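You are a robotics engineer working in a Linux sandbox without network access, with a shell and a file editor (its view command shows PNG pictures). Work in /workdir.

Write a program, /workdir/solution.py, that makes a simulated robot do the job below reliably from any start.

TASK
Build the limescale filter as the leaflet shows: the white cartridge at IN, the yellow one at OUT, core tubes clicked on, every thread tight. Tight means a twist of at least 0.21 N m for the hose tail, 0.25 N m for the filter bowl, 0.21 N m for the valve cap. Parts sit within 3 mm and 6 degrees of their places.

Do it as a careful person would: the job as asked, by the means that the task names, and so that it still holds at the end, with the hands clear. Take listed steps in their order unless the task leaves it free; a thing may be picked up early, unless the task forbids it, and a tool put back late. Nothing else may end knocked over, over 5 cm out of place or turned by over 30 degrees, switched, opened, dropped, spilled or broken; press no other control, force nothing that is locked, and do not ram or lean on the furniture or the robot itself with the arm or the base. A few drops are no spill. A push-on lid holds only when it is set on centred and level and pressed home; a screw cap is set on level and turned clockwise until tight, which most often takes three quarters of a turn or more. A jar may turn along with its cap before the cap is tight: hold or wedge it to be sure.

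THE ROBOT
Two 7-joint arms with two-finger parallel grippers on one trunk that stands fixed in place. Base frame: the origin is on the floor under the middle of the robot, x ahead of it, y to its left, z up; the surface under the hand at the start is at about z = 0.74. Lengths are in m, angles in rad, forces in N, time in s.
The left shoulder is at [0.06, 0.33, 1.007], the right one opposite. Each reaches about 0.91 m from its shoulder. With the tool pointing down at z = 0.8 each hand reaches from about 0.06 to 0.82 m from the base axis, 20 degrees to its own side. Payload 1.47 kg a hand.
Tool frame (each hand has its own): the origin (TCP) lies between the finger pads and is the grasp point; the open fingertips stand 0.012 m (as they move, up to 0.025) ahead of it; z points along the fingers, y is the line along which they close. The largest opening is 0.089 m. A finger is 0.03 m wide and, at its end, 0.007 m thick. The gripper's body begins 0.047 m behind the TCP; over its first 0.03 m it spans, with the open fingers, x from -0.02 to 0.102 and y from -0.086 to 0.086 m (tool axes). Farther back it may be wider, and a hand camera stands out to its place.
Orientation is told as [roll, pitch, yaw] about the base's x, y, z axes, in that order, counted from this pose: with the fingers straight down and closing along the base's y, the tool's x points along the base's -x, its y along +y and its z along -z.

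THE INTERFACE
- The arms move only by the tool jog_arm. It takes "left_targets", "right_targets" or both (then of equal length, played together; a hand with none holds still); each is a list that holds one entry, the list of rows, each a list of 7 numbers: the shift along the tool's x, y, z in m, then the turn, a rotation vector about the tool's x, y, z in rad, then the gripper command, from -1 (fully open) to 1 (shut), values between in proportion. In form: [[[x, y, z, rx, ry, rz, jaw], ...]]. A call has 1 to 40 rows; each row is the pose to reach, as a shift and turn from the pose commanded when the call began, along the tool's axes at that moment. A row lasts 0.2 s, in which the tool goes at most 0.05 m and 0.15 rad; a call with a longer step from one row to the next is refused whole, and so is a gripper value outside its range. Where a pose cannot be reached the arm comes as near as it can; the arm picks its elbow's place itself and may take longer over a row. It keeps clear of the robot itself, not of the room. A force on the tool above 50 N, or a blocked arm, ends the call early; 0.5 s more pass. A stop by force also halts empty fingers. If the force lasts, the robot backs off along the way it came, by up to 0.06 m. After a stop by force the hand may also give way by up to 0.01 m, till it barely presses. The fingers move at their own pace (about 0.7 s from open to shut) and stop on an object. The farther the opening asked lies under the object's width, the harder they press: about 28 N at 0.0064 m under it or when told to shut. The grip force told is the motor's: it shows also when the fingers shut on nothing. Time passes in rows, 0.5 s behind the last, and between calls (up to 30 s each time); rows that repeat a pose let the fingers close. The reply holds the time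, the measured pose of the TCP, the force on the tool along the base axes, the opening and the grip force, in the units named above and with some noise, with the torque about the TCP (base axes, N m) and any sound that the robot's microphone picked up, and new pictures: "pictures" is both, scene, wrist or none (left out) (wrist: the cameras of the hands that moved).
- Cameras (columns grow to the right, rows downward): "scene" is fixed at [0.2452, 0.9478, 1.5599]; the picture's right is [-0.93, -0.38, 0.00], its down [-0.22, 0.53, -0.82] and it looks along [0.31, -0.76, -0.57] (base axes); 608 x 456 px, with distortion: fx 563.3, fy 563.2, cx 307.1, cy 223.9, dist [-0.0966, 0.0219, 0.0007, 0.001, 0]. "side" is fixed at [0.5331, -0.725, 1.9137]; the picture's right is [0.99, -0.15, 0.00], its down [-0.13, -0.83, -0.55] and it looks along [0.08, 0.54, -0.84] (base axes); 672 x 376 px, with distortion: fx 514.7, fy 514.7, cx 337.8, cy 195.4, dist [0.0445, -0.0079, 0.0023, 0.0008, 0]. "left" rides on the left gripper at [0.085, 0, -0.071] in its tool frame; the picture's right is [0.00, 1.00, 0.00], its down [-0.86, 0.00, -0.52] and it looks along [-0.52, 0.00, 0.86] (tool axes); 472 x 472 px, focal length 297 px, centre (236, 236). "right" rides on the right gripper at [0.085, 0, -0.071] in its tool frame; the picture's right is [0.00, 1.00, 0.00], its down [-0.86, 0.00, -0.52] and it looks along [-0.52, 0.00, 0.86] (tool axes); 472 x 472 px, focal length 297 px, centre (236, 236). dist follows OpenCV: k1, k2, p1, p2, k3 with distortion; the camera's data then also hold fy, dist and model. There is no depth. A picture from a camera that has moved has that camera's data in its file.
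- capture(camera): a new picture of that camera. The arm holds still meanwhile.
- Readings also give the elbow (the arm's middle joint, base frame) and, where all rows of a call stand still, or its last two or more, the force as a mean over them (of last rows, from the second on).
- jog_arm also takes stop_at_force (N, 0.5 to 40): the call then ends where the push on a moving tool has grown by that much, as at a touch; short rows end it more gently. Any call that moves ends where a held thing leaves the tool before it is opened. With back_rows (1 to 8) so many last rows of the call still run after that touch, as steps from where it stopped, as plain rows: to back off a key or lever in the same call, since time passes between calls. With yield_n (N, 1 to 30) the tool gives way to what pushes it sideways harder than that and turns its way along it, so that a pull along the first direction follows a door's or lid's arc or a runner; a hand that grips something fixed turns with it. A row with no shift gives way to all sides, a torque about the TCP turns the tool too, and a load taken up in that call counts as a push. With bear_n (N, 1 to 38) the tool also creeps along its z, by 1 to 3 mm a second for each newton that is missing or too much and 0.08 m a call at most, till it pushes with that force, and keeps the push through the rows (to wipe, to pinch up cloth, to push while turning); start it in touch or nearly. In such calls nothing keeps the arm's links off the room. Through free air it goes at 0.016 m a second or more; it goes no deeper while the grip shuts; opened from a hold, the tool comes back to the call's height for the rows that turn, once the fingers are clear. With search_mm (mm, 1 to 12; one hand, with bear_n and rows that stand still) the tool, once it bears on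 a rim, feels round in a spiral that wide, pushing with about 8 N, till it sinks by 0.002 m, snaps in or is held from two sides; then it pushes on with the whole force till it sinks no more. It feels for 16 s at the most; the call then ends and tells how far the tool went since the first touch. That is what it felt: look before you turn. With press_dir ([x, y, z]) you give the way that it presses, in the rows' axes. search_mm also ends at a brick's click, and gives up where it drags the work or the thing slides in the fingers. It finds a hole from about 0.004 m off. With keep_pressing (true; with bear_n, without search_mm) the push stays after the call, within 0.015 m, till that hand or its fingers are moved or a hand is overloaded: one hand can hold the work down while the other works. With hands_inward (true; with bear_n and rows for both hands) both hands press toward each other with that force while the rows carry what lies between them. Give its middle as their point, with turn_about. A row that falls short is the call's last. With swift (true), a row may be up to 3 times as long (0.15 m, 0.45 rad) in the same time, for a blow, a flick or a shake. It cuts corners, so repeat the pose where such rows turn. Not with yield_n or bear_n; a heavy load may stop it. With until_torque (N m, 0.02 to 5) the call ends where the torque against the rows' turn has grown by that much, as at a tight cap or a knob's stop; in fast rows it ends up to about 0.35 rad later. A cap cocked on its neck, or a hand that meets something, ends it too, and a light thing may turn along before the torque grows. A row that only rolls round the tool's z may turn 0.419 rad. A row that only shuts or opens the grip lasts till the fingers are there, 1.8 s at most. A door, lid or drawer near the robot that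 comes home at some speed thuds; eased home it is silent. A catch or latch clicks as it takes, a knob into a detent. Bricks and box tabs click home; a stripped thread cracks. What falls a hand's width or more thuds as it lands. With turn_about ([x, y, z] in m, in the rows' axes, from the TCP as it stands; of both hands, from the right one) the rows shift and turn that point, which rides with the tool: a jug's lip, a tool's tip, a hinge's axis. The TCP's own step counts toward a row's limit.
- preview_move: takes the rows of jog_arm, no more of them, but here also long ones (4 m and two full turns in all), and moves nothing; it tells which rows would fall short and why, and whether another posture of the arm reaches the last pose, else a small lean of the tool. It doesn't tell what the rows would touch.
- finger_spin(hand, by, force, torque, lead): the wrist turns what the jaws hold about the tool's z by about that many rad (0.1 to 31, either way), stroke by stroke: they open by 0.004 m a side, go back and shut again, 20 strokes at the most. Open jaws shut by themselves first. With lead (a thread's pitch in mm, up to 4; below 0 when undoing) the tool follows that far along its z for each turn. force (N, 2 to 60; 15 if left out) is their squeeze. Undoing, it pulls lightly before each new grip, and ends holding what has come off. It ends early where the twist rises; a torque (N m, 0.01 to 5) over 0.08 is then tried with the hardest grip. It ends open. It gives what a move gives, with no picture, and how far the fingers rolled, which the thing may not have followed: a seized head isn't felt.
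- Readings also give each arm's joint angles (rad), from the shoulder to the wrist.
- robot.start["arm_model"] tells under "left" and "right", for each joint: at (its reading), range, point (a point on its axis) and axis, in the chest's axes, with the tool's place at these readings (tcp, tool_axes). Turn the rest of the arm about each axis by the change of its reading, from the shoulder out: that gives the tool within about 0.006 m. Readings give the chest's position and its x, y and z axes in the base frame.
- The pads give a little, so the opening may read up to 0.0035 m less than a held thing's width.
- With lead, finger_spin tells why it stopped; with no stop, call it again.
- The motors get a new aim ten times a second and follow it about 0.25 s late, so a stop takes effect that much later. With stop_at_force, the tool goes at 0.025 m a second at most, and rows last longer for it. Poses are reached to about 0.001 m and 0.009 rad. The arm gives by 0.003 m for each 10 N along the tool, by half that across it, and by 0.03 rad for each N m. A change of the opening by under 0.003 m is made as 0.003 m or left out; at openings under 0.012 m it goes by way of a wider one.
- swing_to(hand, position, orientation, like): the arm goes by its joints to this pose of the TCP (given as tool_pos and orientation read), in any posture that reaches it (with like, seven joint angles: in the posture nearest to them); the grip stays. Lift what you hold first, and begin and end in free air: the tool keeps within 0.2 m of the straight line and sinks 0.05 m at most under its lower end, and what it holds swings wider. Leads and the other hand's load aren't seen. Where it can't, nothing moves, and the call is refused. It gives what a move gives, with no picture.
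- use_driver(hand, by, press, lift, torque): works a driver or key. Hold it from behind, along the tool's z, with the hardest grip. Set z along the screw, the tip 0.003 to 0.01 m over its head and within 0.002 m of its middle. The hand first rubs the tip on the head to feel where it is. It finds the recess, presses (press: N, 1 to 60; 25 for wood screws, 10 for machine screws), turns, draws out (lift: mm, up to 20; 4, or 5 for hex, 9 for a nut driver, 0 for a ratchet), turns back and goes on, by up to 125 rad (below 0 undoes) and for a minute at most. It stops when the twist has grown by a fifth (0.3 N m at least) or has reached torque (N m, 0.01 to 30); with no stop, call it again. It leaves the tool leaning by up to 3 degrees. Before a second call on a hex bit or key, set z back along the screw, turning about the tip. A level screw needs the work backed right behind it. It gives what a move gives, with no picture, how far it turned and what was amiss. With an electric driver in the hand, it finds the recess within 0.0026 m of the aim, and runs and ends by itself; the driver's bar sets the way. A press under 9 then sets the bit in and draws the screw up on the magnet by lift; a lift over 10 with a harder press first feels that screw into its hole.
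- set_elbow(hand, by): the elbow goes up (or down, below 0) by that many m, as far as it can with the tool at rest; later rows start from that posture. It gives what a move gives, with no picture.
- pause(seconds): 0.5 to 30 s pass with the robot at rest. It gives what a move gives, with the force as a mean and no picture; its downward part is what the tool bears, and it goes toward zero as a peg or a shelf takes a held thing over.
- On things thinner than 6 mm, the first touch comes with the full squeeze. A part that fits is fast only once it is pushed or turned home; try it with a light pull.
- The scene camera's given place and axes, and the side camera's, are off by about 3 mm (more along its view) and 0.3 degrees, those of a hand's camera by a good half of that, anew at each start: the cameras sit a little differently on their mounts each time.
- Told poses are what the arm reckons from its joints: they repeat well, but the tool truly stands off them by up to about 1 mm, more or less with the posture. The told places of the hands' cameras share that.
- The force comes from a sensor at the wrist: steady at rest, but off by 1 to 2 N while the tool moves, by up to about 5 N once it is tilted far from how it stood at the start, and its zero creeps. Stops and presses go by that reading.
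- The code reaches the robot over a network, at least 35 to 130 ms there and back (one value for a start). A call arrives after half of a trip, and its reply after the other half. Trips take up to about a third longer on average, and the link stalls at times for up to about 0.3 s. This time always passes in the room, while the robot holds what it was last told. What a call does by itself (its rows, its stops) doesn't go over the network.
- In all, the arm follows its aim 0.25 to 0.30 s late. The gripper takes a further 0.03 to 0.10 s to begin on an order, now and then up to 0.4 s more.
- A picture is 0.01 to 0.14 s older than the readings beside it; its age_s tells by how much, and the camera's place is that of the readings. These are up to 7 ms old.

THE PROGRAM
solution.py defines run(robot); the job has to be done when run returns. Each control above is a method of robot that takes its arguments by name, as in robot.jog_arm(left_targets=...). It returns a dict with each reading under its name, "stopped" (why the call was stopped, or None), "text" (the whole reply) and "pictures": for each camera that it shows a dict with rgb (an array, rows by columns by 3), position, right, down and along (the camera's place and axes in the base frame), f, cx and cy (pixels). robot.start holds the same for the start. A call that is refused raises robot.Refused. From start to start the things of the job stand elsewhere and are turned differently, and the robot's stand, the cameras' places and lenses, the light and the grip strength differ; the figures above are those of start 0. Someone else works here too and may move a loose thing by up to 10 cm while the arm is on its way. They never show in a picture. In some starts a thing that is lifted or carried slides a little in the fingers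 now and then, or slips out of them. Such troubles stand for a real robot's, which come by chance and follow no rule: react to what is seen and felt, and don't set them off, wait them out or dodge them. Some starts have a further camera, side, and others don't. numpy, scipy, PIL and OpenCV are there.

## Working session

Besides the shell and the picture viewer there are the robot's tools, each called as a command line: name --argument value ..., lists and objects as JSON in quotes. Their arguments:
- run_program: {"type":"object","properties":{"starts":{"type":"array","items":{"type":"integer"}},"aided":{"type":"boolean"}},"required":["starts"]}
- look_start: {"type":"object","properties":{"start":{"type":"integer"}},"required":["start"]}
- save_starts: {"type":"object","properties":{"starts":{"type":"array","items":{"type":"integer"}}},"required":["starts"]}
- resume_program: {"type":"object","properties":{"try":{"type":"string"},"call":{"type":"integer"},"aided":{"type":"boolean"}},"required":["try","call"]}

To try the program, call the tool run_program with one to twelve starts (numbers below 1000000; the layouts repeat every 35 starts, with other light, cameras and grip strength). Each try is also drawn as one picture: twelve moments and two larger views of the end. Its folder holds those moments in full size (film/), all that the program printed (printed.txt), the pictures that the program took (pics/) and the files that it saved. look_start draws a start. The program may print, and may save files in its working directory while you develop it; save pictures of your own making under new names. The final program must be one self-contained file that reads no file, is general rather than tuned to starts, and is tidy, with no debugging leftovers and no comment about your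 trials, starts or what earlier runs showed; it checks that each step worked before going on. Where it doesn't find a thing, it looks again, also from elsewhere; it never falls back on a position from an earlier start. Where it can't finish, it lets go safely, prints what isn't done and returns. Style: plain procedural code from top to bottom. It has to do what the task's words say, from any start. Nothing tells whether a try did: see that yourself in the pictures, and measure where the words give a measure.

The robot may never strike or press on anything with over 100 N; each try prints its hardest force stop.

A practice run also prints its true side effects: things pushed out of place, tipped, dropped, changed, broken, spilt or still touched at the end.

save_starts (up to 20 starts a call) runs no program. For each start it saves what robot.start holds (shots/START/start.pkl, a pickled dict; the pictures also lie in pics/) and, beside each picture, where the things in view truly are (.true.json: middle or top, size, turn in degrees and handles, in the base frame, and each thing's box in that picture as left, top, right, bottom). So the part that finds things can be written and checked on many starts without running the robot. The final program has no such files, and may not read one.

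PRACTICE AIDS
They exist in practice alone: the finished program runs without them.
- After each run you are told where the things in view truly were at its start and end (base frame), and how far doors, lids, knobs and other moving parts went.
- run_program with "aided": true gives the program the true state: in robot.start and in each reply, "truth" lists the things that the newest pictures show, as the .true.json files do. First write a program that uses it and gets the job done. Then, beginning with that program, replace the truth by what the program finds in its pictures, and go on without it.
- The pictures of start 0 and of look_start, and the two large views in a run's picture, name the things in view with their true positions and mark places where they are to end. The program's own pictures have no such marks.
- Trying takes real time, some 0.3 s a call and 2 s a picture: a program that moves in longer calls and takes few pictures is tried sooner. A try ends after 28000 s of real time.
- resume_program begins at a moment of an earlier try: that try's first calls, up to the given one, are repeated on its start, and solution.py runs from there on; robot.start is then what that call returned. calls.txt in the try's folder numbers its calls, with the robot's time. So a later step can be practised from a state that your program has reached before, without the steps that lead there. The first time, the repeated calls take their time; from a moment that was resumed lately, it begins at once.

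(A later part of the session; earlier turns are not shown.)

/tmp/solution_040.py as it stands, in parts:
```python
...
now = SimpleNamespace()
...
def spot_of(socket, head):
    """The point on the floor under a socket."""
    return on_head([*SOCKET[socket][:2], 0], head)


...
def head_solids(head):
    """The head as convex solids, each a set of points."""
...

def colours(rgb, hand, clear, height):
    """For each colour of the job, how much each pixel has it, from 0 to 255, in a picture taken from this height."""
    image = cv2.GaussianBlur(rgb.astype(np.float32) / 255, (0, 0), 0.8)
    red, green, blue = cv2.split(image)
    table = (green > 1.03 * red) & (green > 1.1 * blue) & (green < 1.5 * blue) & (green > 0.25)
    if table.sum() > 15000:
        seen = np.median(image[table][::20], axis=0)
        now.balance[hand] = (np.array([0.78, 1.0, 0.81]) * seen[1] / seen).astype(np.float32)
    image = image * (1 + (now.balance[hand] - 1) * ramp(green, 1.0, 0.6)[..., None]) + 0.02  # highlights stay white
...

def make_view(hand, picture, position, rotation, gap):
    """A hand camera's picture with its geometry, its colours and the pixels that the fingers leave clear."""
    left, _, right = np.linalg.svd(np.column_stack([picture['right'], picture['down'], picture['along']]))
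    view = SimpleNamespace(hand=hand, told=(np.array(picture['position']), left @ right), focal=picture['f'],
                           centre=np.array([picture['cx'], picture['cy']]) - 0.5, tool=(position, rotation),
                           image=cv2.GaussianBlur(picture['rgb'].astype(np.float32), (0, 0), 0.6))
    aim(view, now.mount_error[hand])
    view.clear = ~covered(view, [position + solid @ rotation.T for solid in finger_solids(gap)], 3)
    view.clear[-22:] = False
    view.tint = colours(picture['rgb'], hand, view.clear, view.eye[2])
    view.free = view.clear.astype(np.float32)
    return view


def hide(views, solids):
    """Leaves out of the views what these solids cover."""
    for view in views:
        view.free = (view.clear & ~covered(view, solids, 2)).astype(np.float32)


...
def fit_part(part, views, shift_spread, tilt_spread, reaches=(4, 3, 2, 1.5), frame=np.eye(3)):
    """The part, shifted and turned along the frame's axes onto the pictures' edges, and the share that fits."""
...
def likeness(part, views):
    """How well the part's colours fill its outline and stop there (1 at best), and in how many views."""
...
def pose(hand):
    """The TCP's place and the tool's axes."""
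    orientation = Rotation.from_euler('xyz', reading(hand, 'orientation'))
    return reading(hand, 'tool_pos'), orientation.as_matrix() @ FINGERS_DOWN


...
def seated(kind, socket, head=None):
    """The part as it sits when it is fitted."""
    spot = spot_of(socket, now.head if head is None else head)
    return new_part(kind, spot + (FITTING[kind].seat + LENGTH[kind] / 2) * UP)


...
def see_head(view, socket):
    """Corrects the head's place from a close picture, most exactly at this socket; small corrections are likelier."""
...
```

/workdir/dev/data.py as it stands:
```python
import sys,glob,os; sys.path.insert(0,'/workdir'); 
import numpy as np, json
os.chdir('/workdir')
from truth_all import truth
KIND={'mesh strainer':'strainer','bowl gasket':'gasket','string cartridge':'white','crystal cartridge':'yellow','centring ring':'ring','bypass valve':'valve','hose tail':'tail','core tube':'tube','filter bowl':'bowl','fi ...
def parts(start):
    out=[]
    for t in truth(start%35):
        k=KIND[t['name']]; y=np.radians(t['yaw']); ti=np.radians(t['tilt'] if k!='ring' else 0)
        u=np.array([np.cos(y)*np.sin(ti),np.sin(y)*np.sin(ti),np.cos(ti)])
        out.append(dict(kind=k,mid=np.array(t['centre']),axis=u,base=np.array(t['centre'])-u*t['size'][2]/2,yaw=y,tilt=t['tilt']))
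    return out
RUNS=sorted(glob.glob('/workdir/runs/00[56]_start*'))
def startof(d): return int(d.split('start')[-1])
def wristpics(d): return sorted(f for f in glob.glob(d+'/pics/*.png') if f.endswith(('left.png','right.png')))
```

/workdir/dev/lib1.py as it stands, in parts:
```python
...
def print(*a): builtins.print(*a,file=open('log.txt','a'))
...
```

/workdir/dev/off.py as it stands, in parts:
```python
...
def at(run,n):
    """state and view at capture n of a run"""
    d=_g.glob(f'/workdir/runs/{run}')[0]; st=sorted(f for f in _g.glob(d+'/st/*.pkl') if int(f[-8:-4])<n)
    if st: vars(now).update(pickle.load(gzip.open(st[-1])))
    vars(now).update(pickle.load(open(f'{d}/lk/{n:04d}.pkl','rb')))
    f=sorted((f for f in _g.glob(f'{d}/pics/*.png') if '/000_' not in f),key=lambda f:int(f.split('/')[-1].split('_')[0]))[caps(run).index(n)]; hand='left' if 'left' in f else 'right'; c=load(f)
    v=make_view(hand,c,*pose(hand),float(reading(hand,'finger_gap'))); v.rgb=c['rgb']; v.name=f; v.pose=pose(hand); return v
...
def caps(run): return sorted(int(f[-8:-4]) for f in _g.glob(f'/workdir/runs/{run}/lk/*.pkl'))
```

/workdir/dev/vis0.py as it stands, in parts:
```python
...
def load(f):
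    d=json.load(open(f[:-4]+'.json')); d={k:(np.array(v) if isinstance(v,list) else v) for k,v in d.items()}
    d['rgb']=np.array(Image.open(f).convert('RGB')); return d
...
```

View /workdir/pics/end041.png

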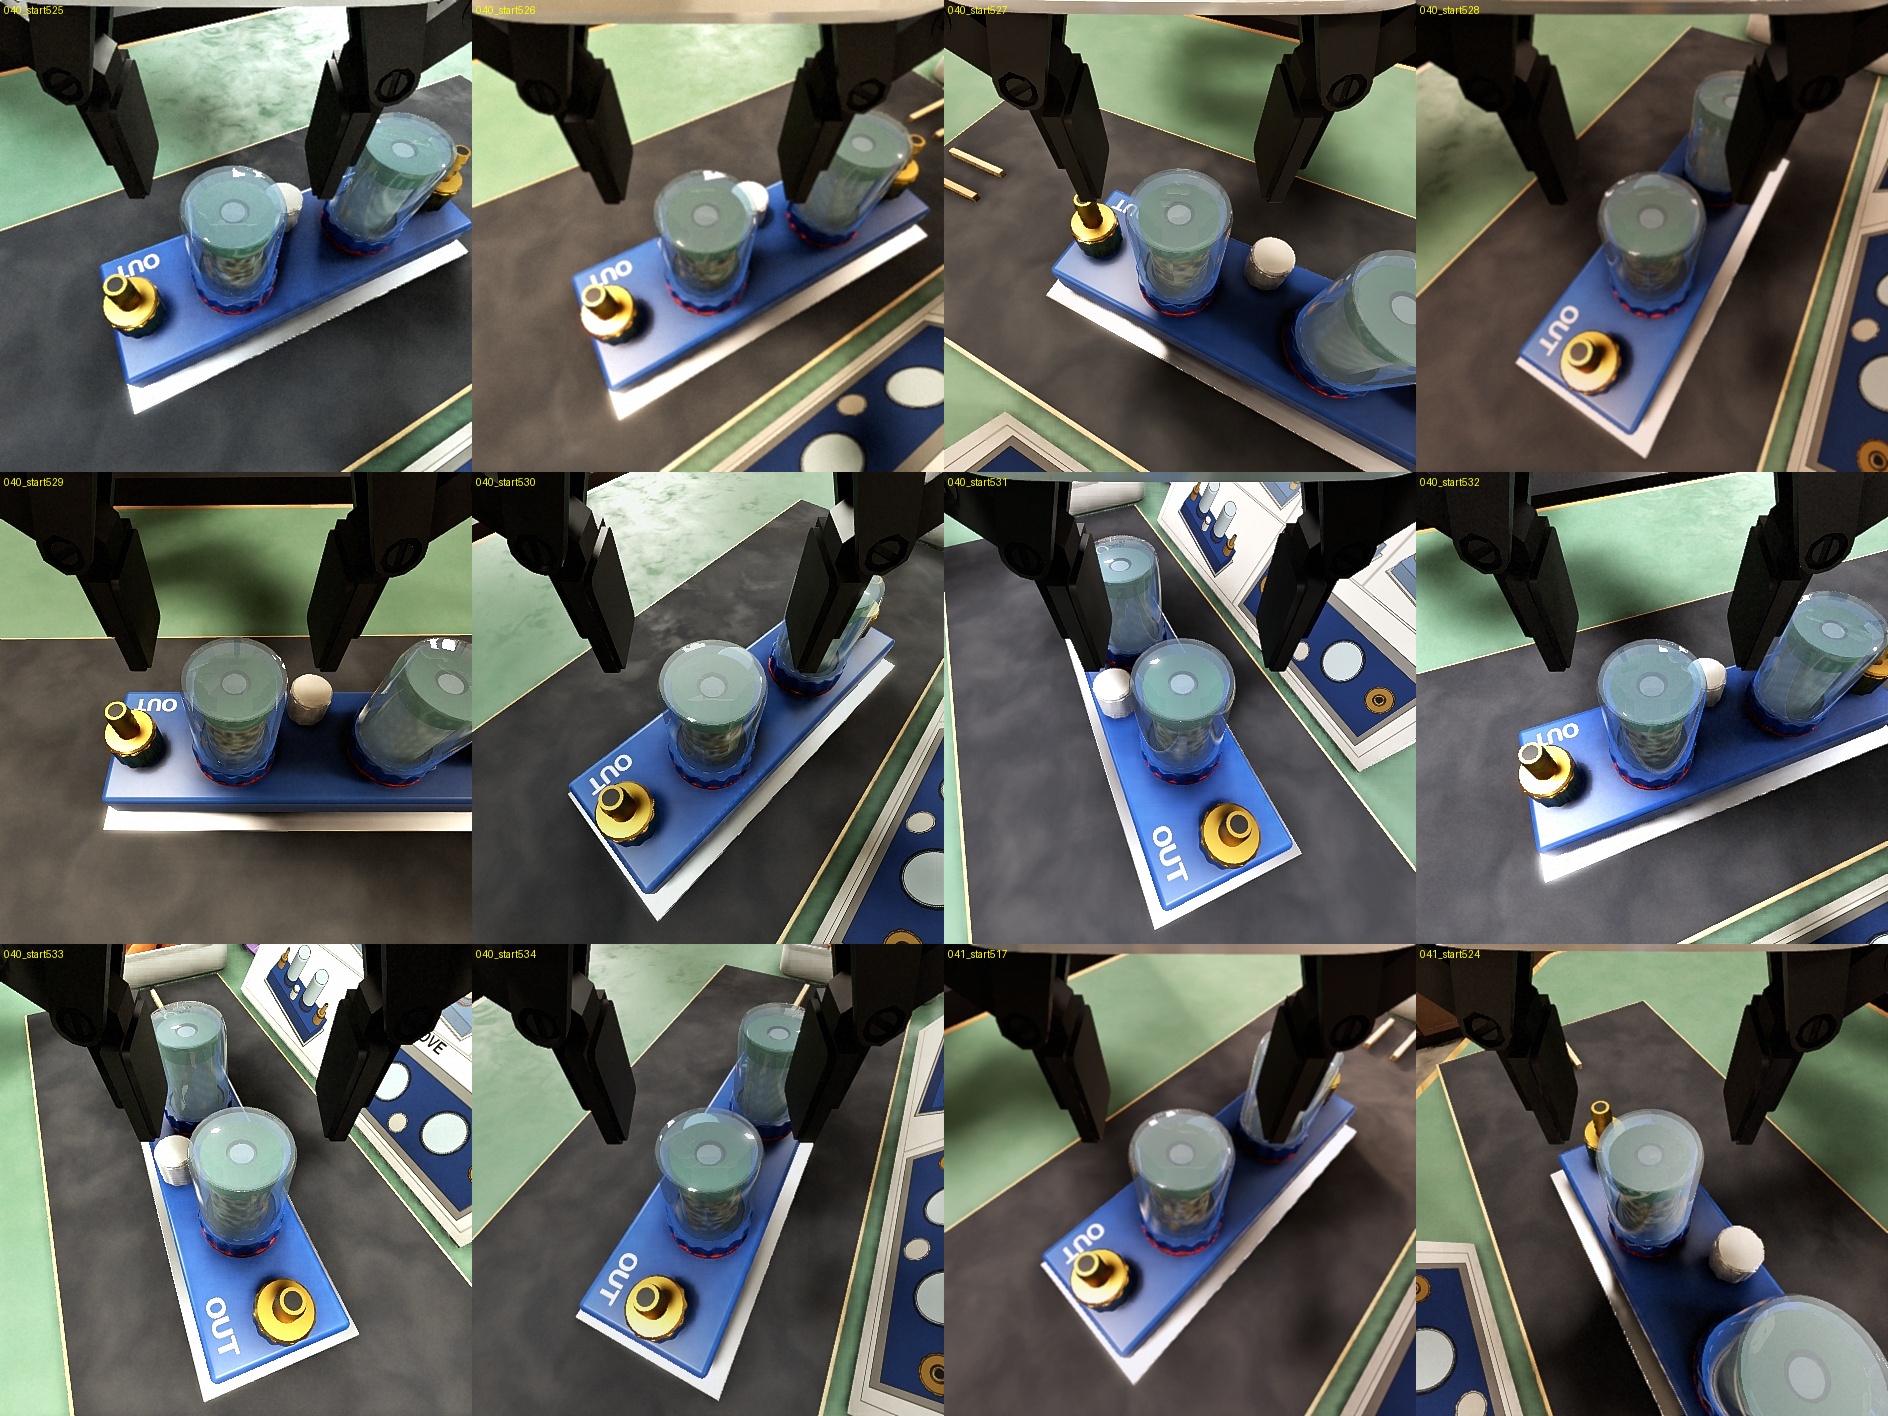

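```bash
cd /workdir; cat > dev/t95.py <<'E'
from off import *
import glob as _g, sys, inspect
new_colours=colours
old=open('/tmp/solution_040.py').read(); exec(old[old.index('def colours'):old.index('def make_view')]); old_colours=colours
t0=time.time(); rows=[]
for d in sorted(_g.glob('/workdir/runs/03[456]_start*'),reverse=True)[int(sys.argv[1])::2]:
    if time.time()-t0>110: break
    run=d.split('/')[-1]
    for n in caps(run):
        s=pickle.load(open(f'{d}/lk/{n:04d}.pkl','rb'))
        if not s.get('fitted') or s['fitted'][-1][0]!='gasket' or any(s['held'].values()): continue
        sc=[]
        try:
            for colours in old_colours,new_colours:
                v=at(run,n); socket=now.fitted[-1][1]
                if np.linalg.norm((v.pose[0]-spot_of(socket,now.head))[:2])>0.01 or v.pose[0][2]>0.88: break
                see_head(v,socket); hide([v],head_solids(now.head)[2:])
                seen,share=fit_part(seated('gasket',socket),[v],[0.0005,0.0005,0.002],[0.005]*3); sc.append(share+likeness(seen,[v])[0])
        except Exception as e: print('skip',run,n,repr(e)[:60]); continue
        if len(sc)==2: rows.append((run,n,*sc))
A=np.array([r[2:] for r in rows]); print(len(rows),'looks;',(A[:,0]>1.27).sum(),'seated before;',(A[:,1]>1.27).sum(),'now; largest change',np.abs(A[:,1]-A[:,0]).max().round(3))
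print([(r[0],r[1],round(r[2],2),round(r[3],2)) for r in rows if (r[2]>1.27)!=(r[3]>1.27)])
E
cd dev; (OMP_NUM_THREADS=1 timeout 150 python3 t95.py 1 > /tmp/a0.txt 2>&1 &); OMP_NUM_THREADS=1 timeout 150 python3 t95.py 0 | tail; sleep 8; tail /tmp/a0.txt; cd ..; python3 - <<'E'
import glob
from PIL import Image, ImageDraw
M=Image.new('RGB',(472*4,472*4))
for r,d in enumerate(['runs/040_start528','runs/040_start530','runs/040_start534','runs/041_start517']):
    P=sorted(glob.glob(d+'/pics/*.png'),key=lambda f:int(f.split('/')[-1].split('_')[0]))
    for c,f in enumerate([P[-14],P[-9],P[-6],P[-2]]):
        im=Image.open(f).convert('RGB').rotate(180); ImageDraw.Draw(im).text((4,4),f[5:],fill=(255,255,0)); M.paste(im,(472*c,472*r))
M.resize((1500,1500)).save('pics/cap041.png')
E
```

```text
35 looks; 15 seated before; 15 now; largest change 0.0
[]
21 looks; 17 seated before; 17 now; largest change 0.0
[]
```

View /workdir/pics/cap041.png

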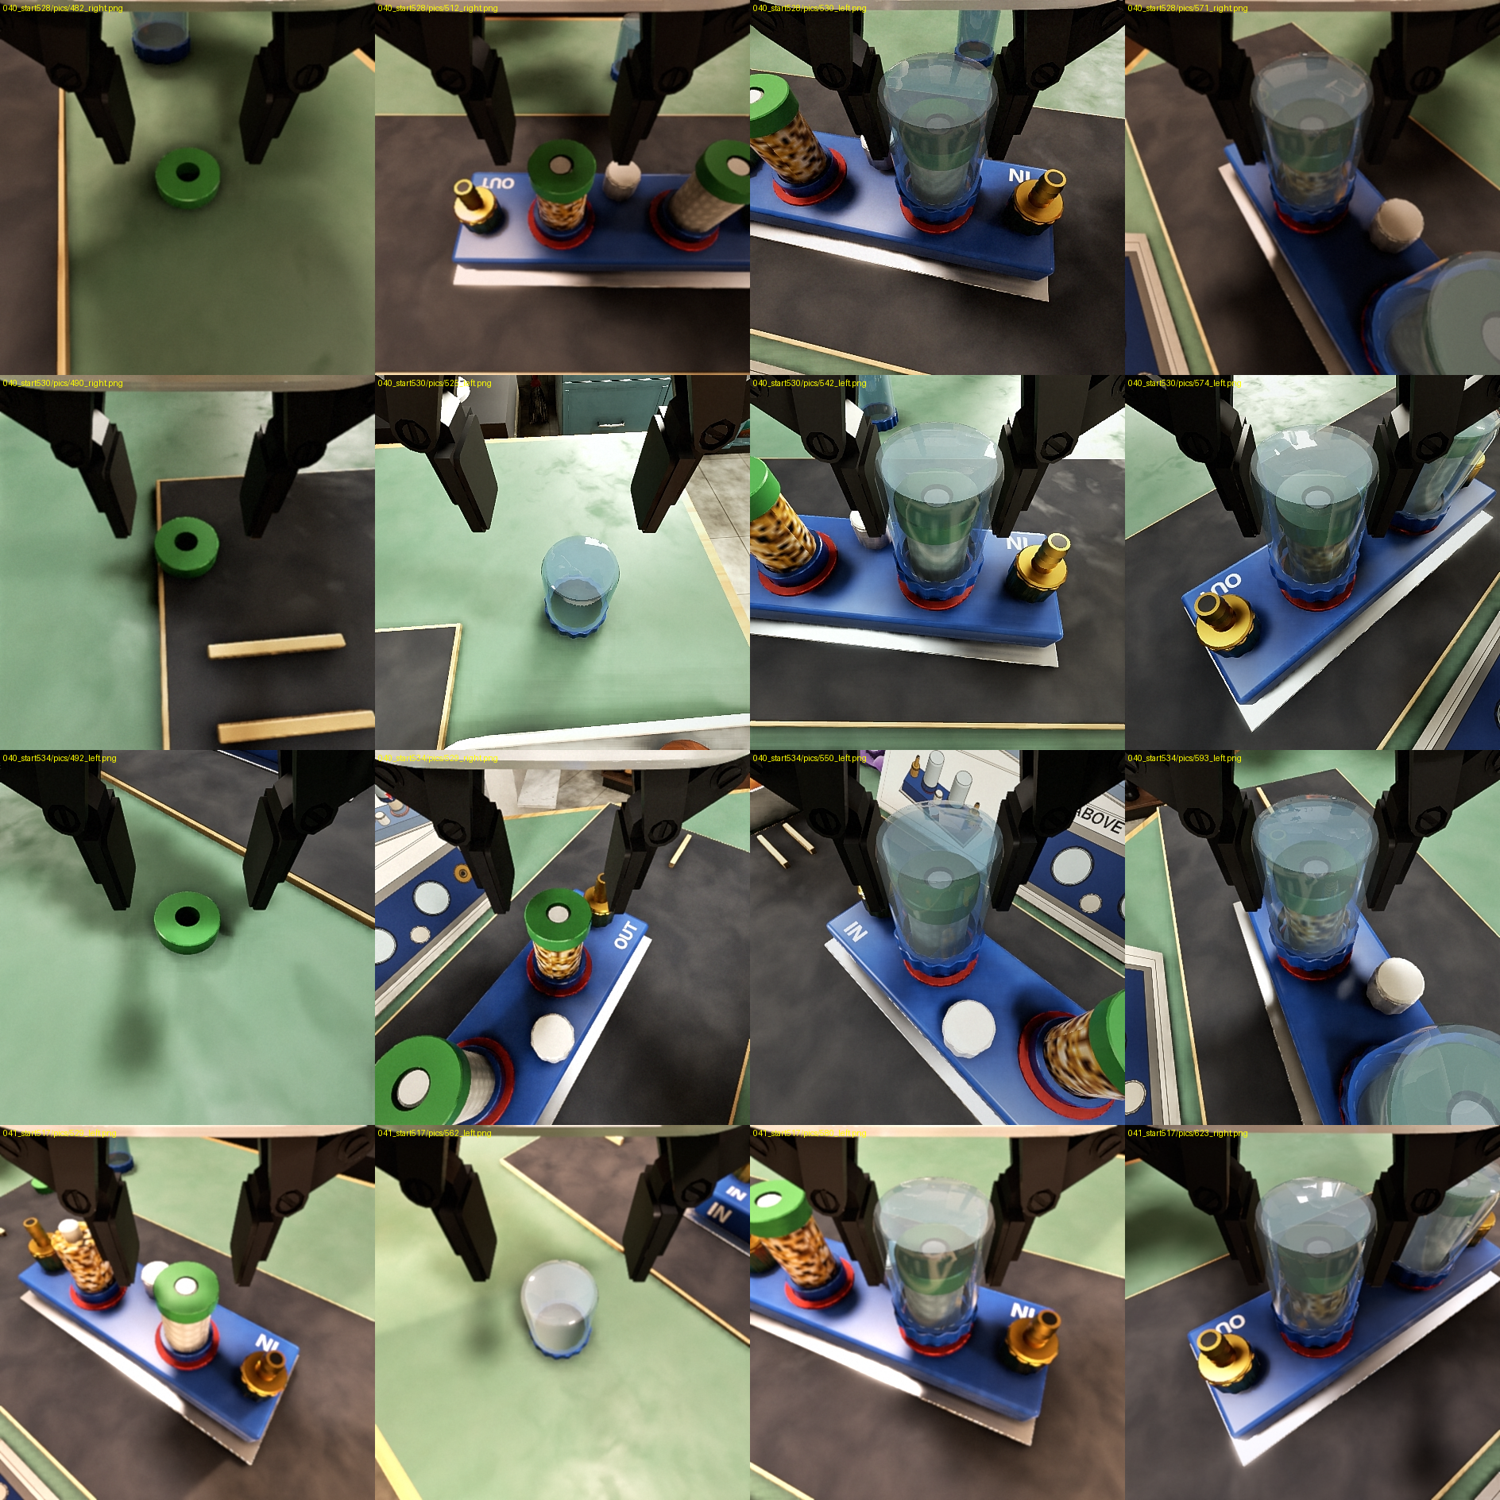

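```bash
cd /workdir/dev; sed -i 's/^from off import \*/from off import *; import off/; s/                v=at(run,n); socket/                off.colours=colours; v=at(run,n); socket/' t95.py; (OMP_NUM_THREADS=1 timeout 150 python3 t95.py 1 > /tmp/a0.txt 2>&1 &); OMP_NUM_THREADS=1 timeout 150 python3 t95.py 0 | tail; sleep 8; tail /tmp/a0.txt; cd ..; cmp solution.py runs/041_start524/solution.py && echo "solution.py is the version that ran"; grep -n "open(\|truth\|#D\|log(" solution.py | head
```

```text
35 looks; 15 seated before; 15 now; largest change 0.02
[]
21 looks; 17 seated before; 17 now; largest change 0.009
[]
solution.py is the version that ran
```

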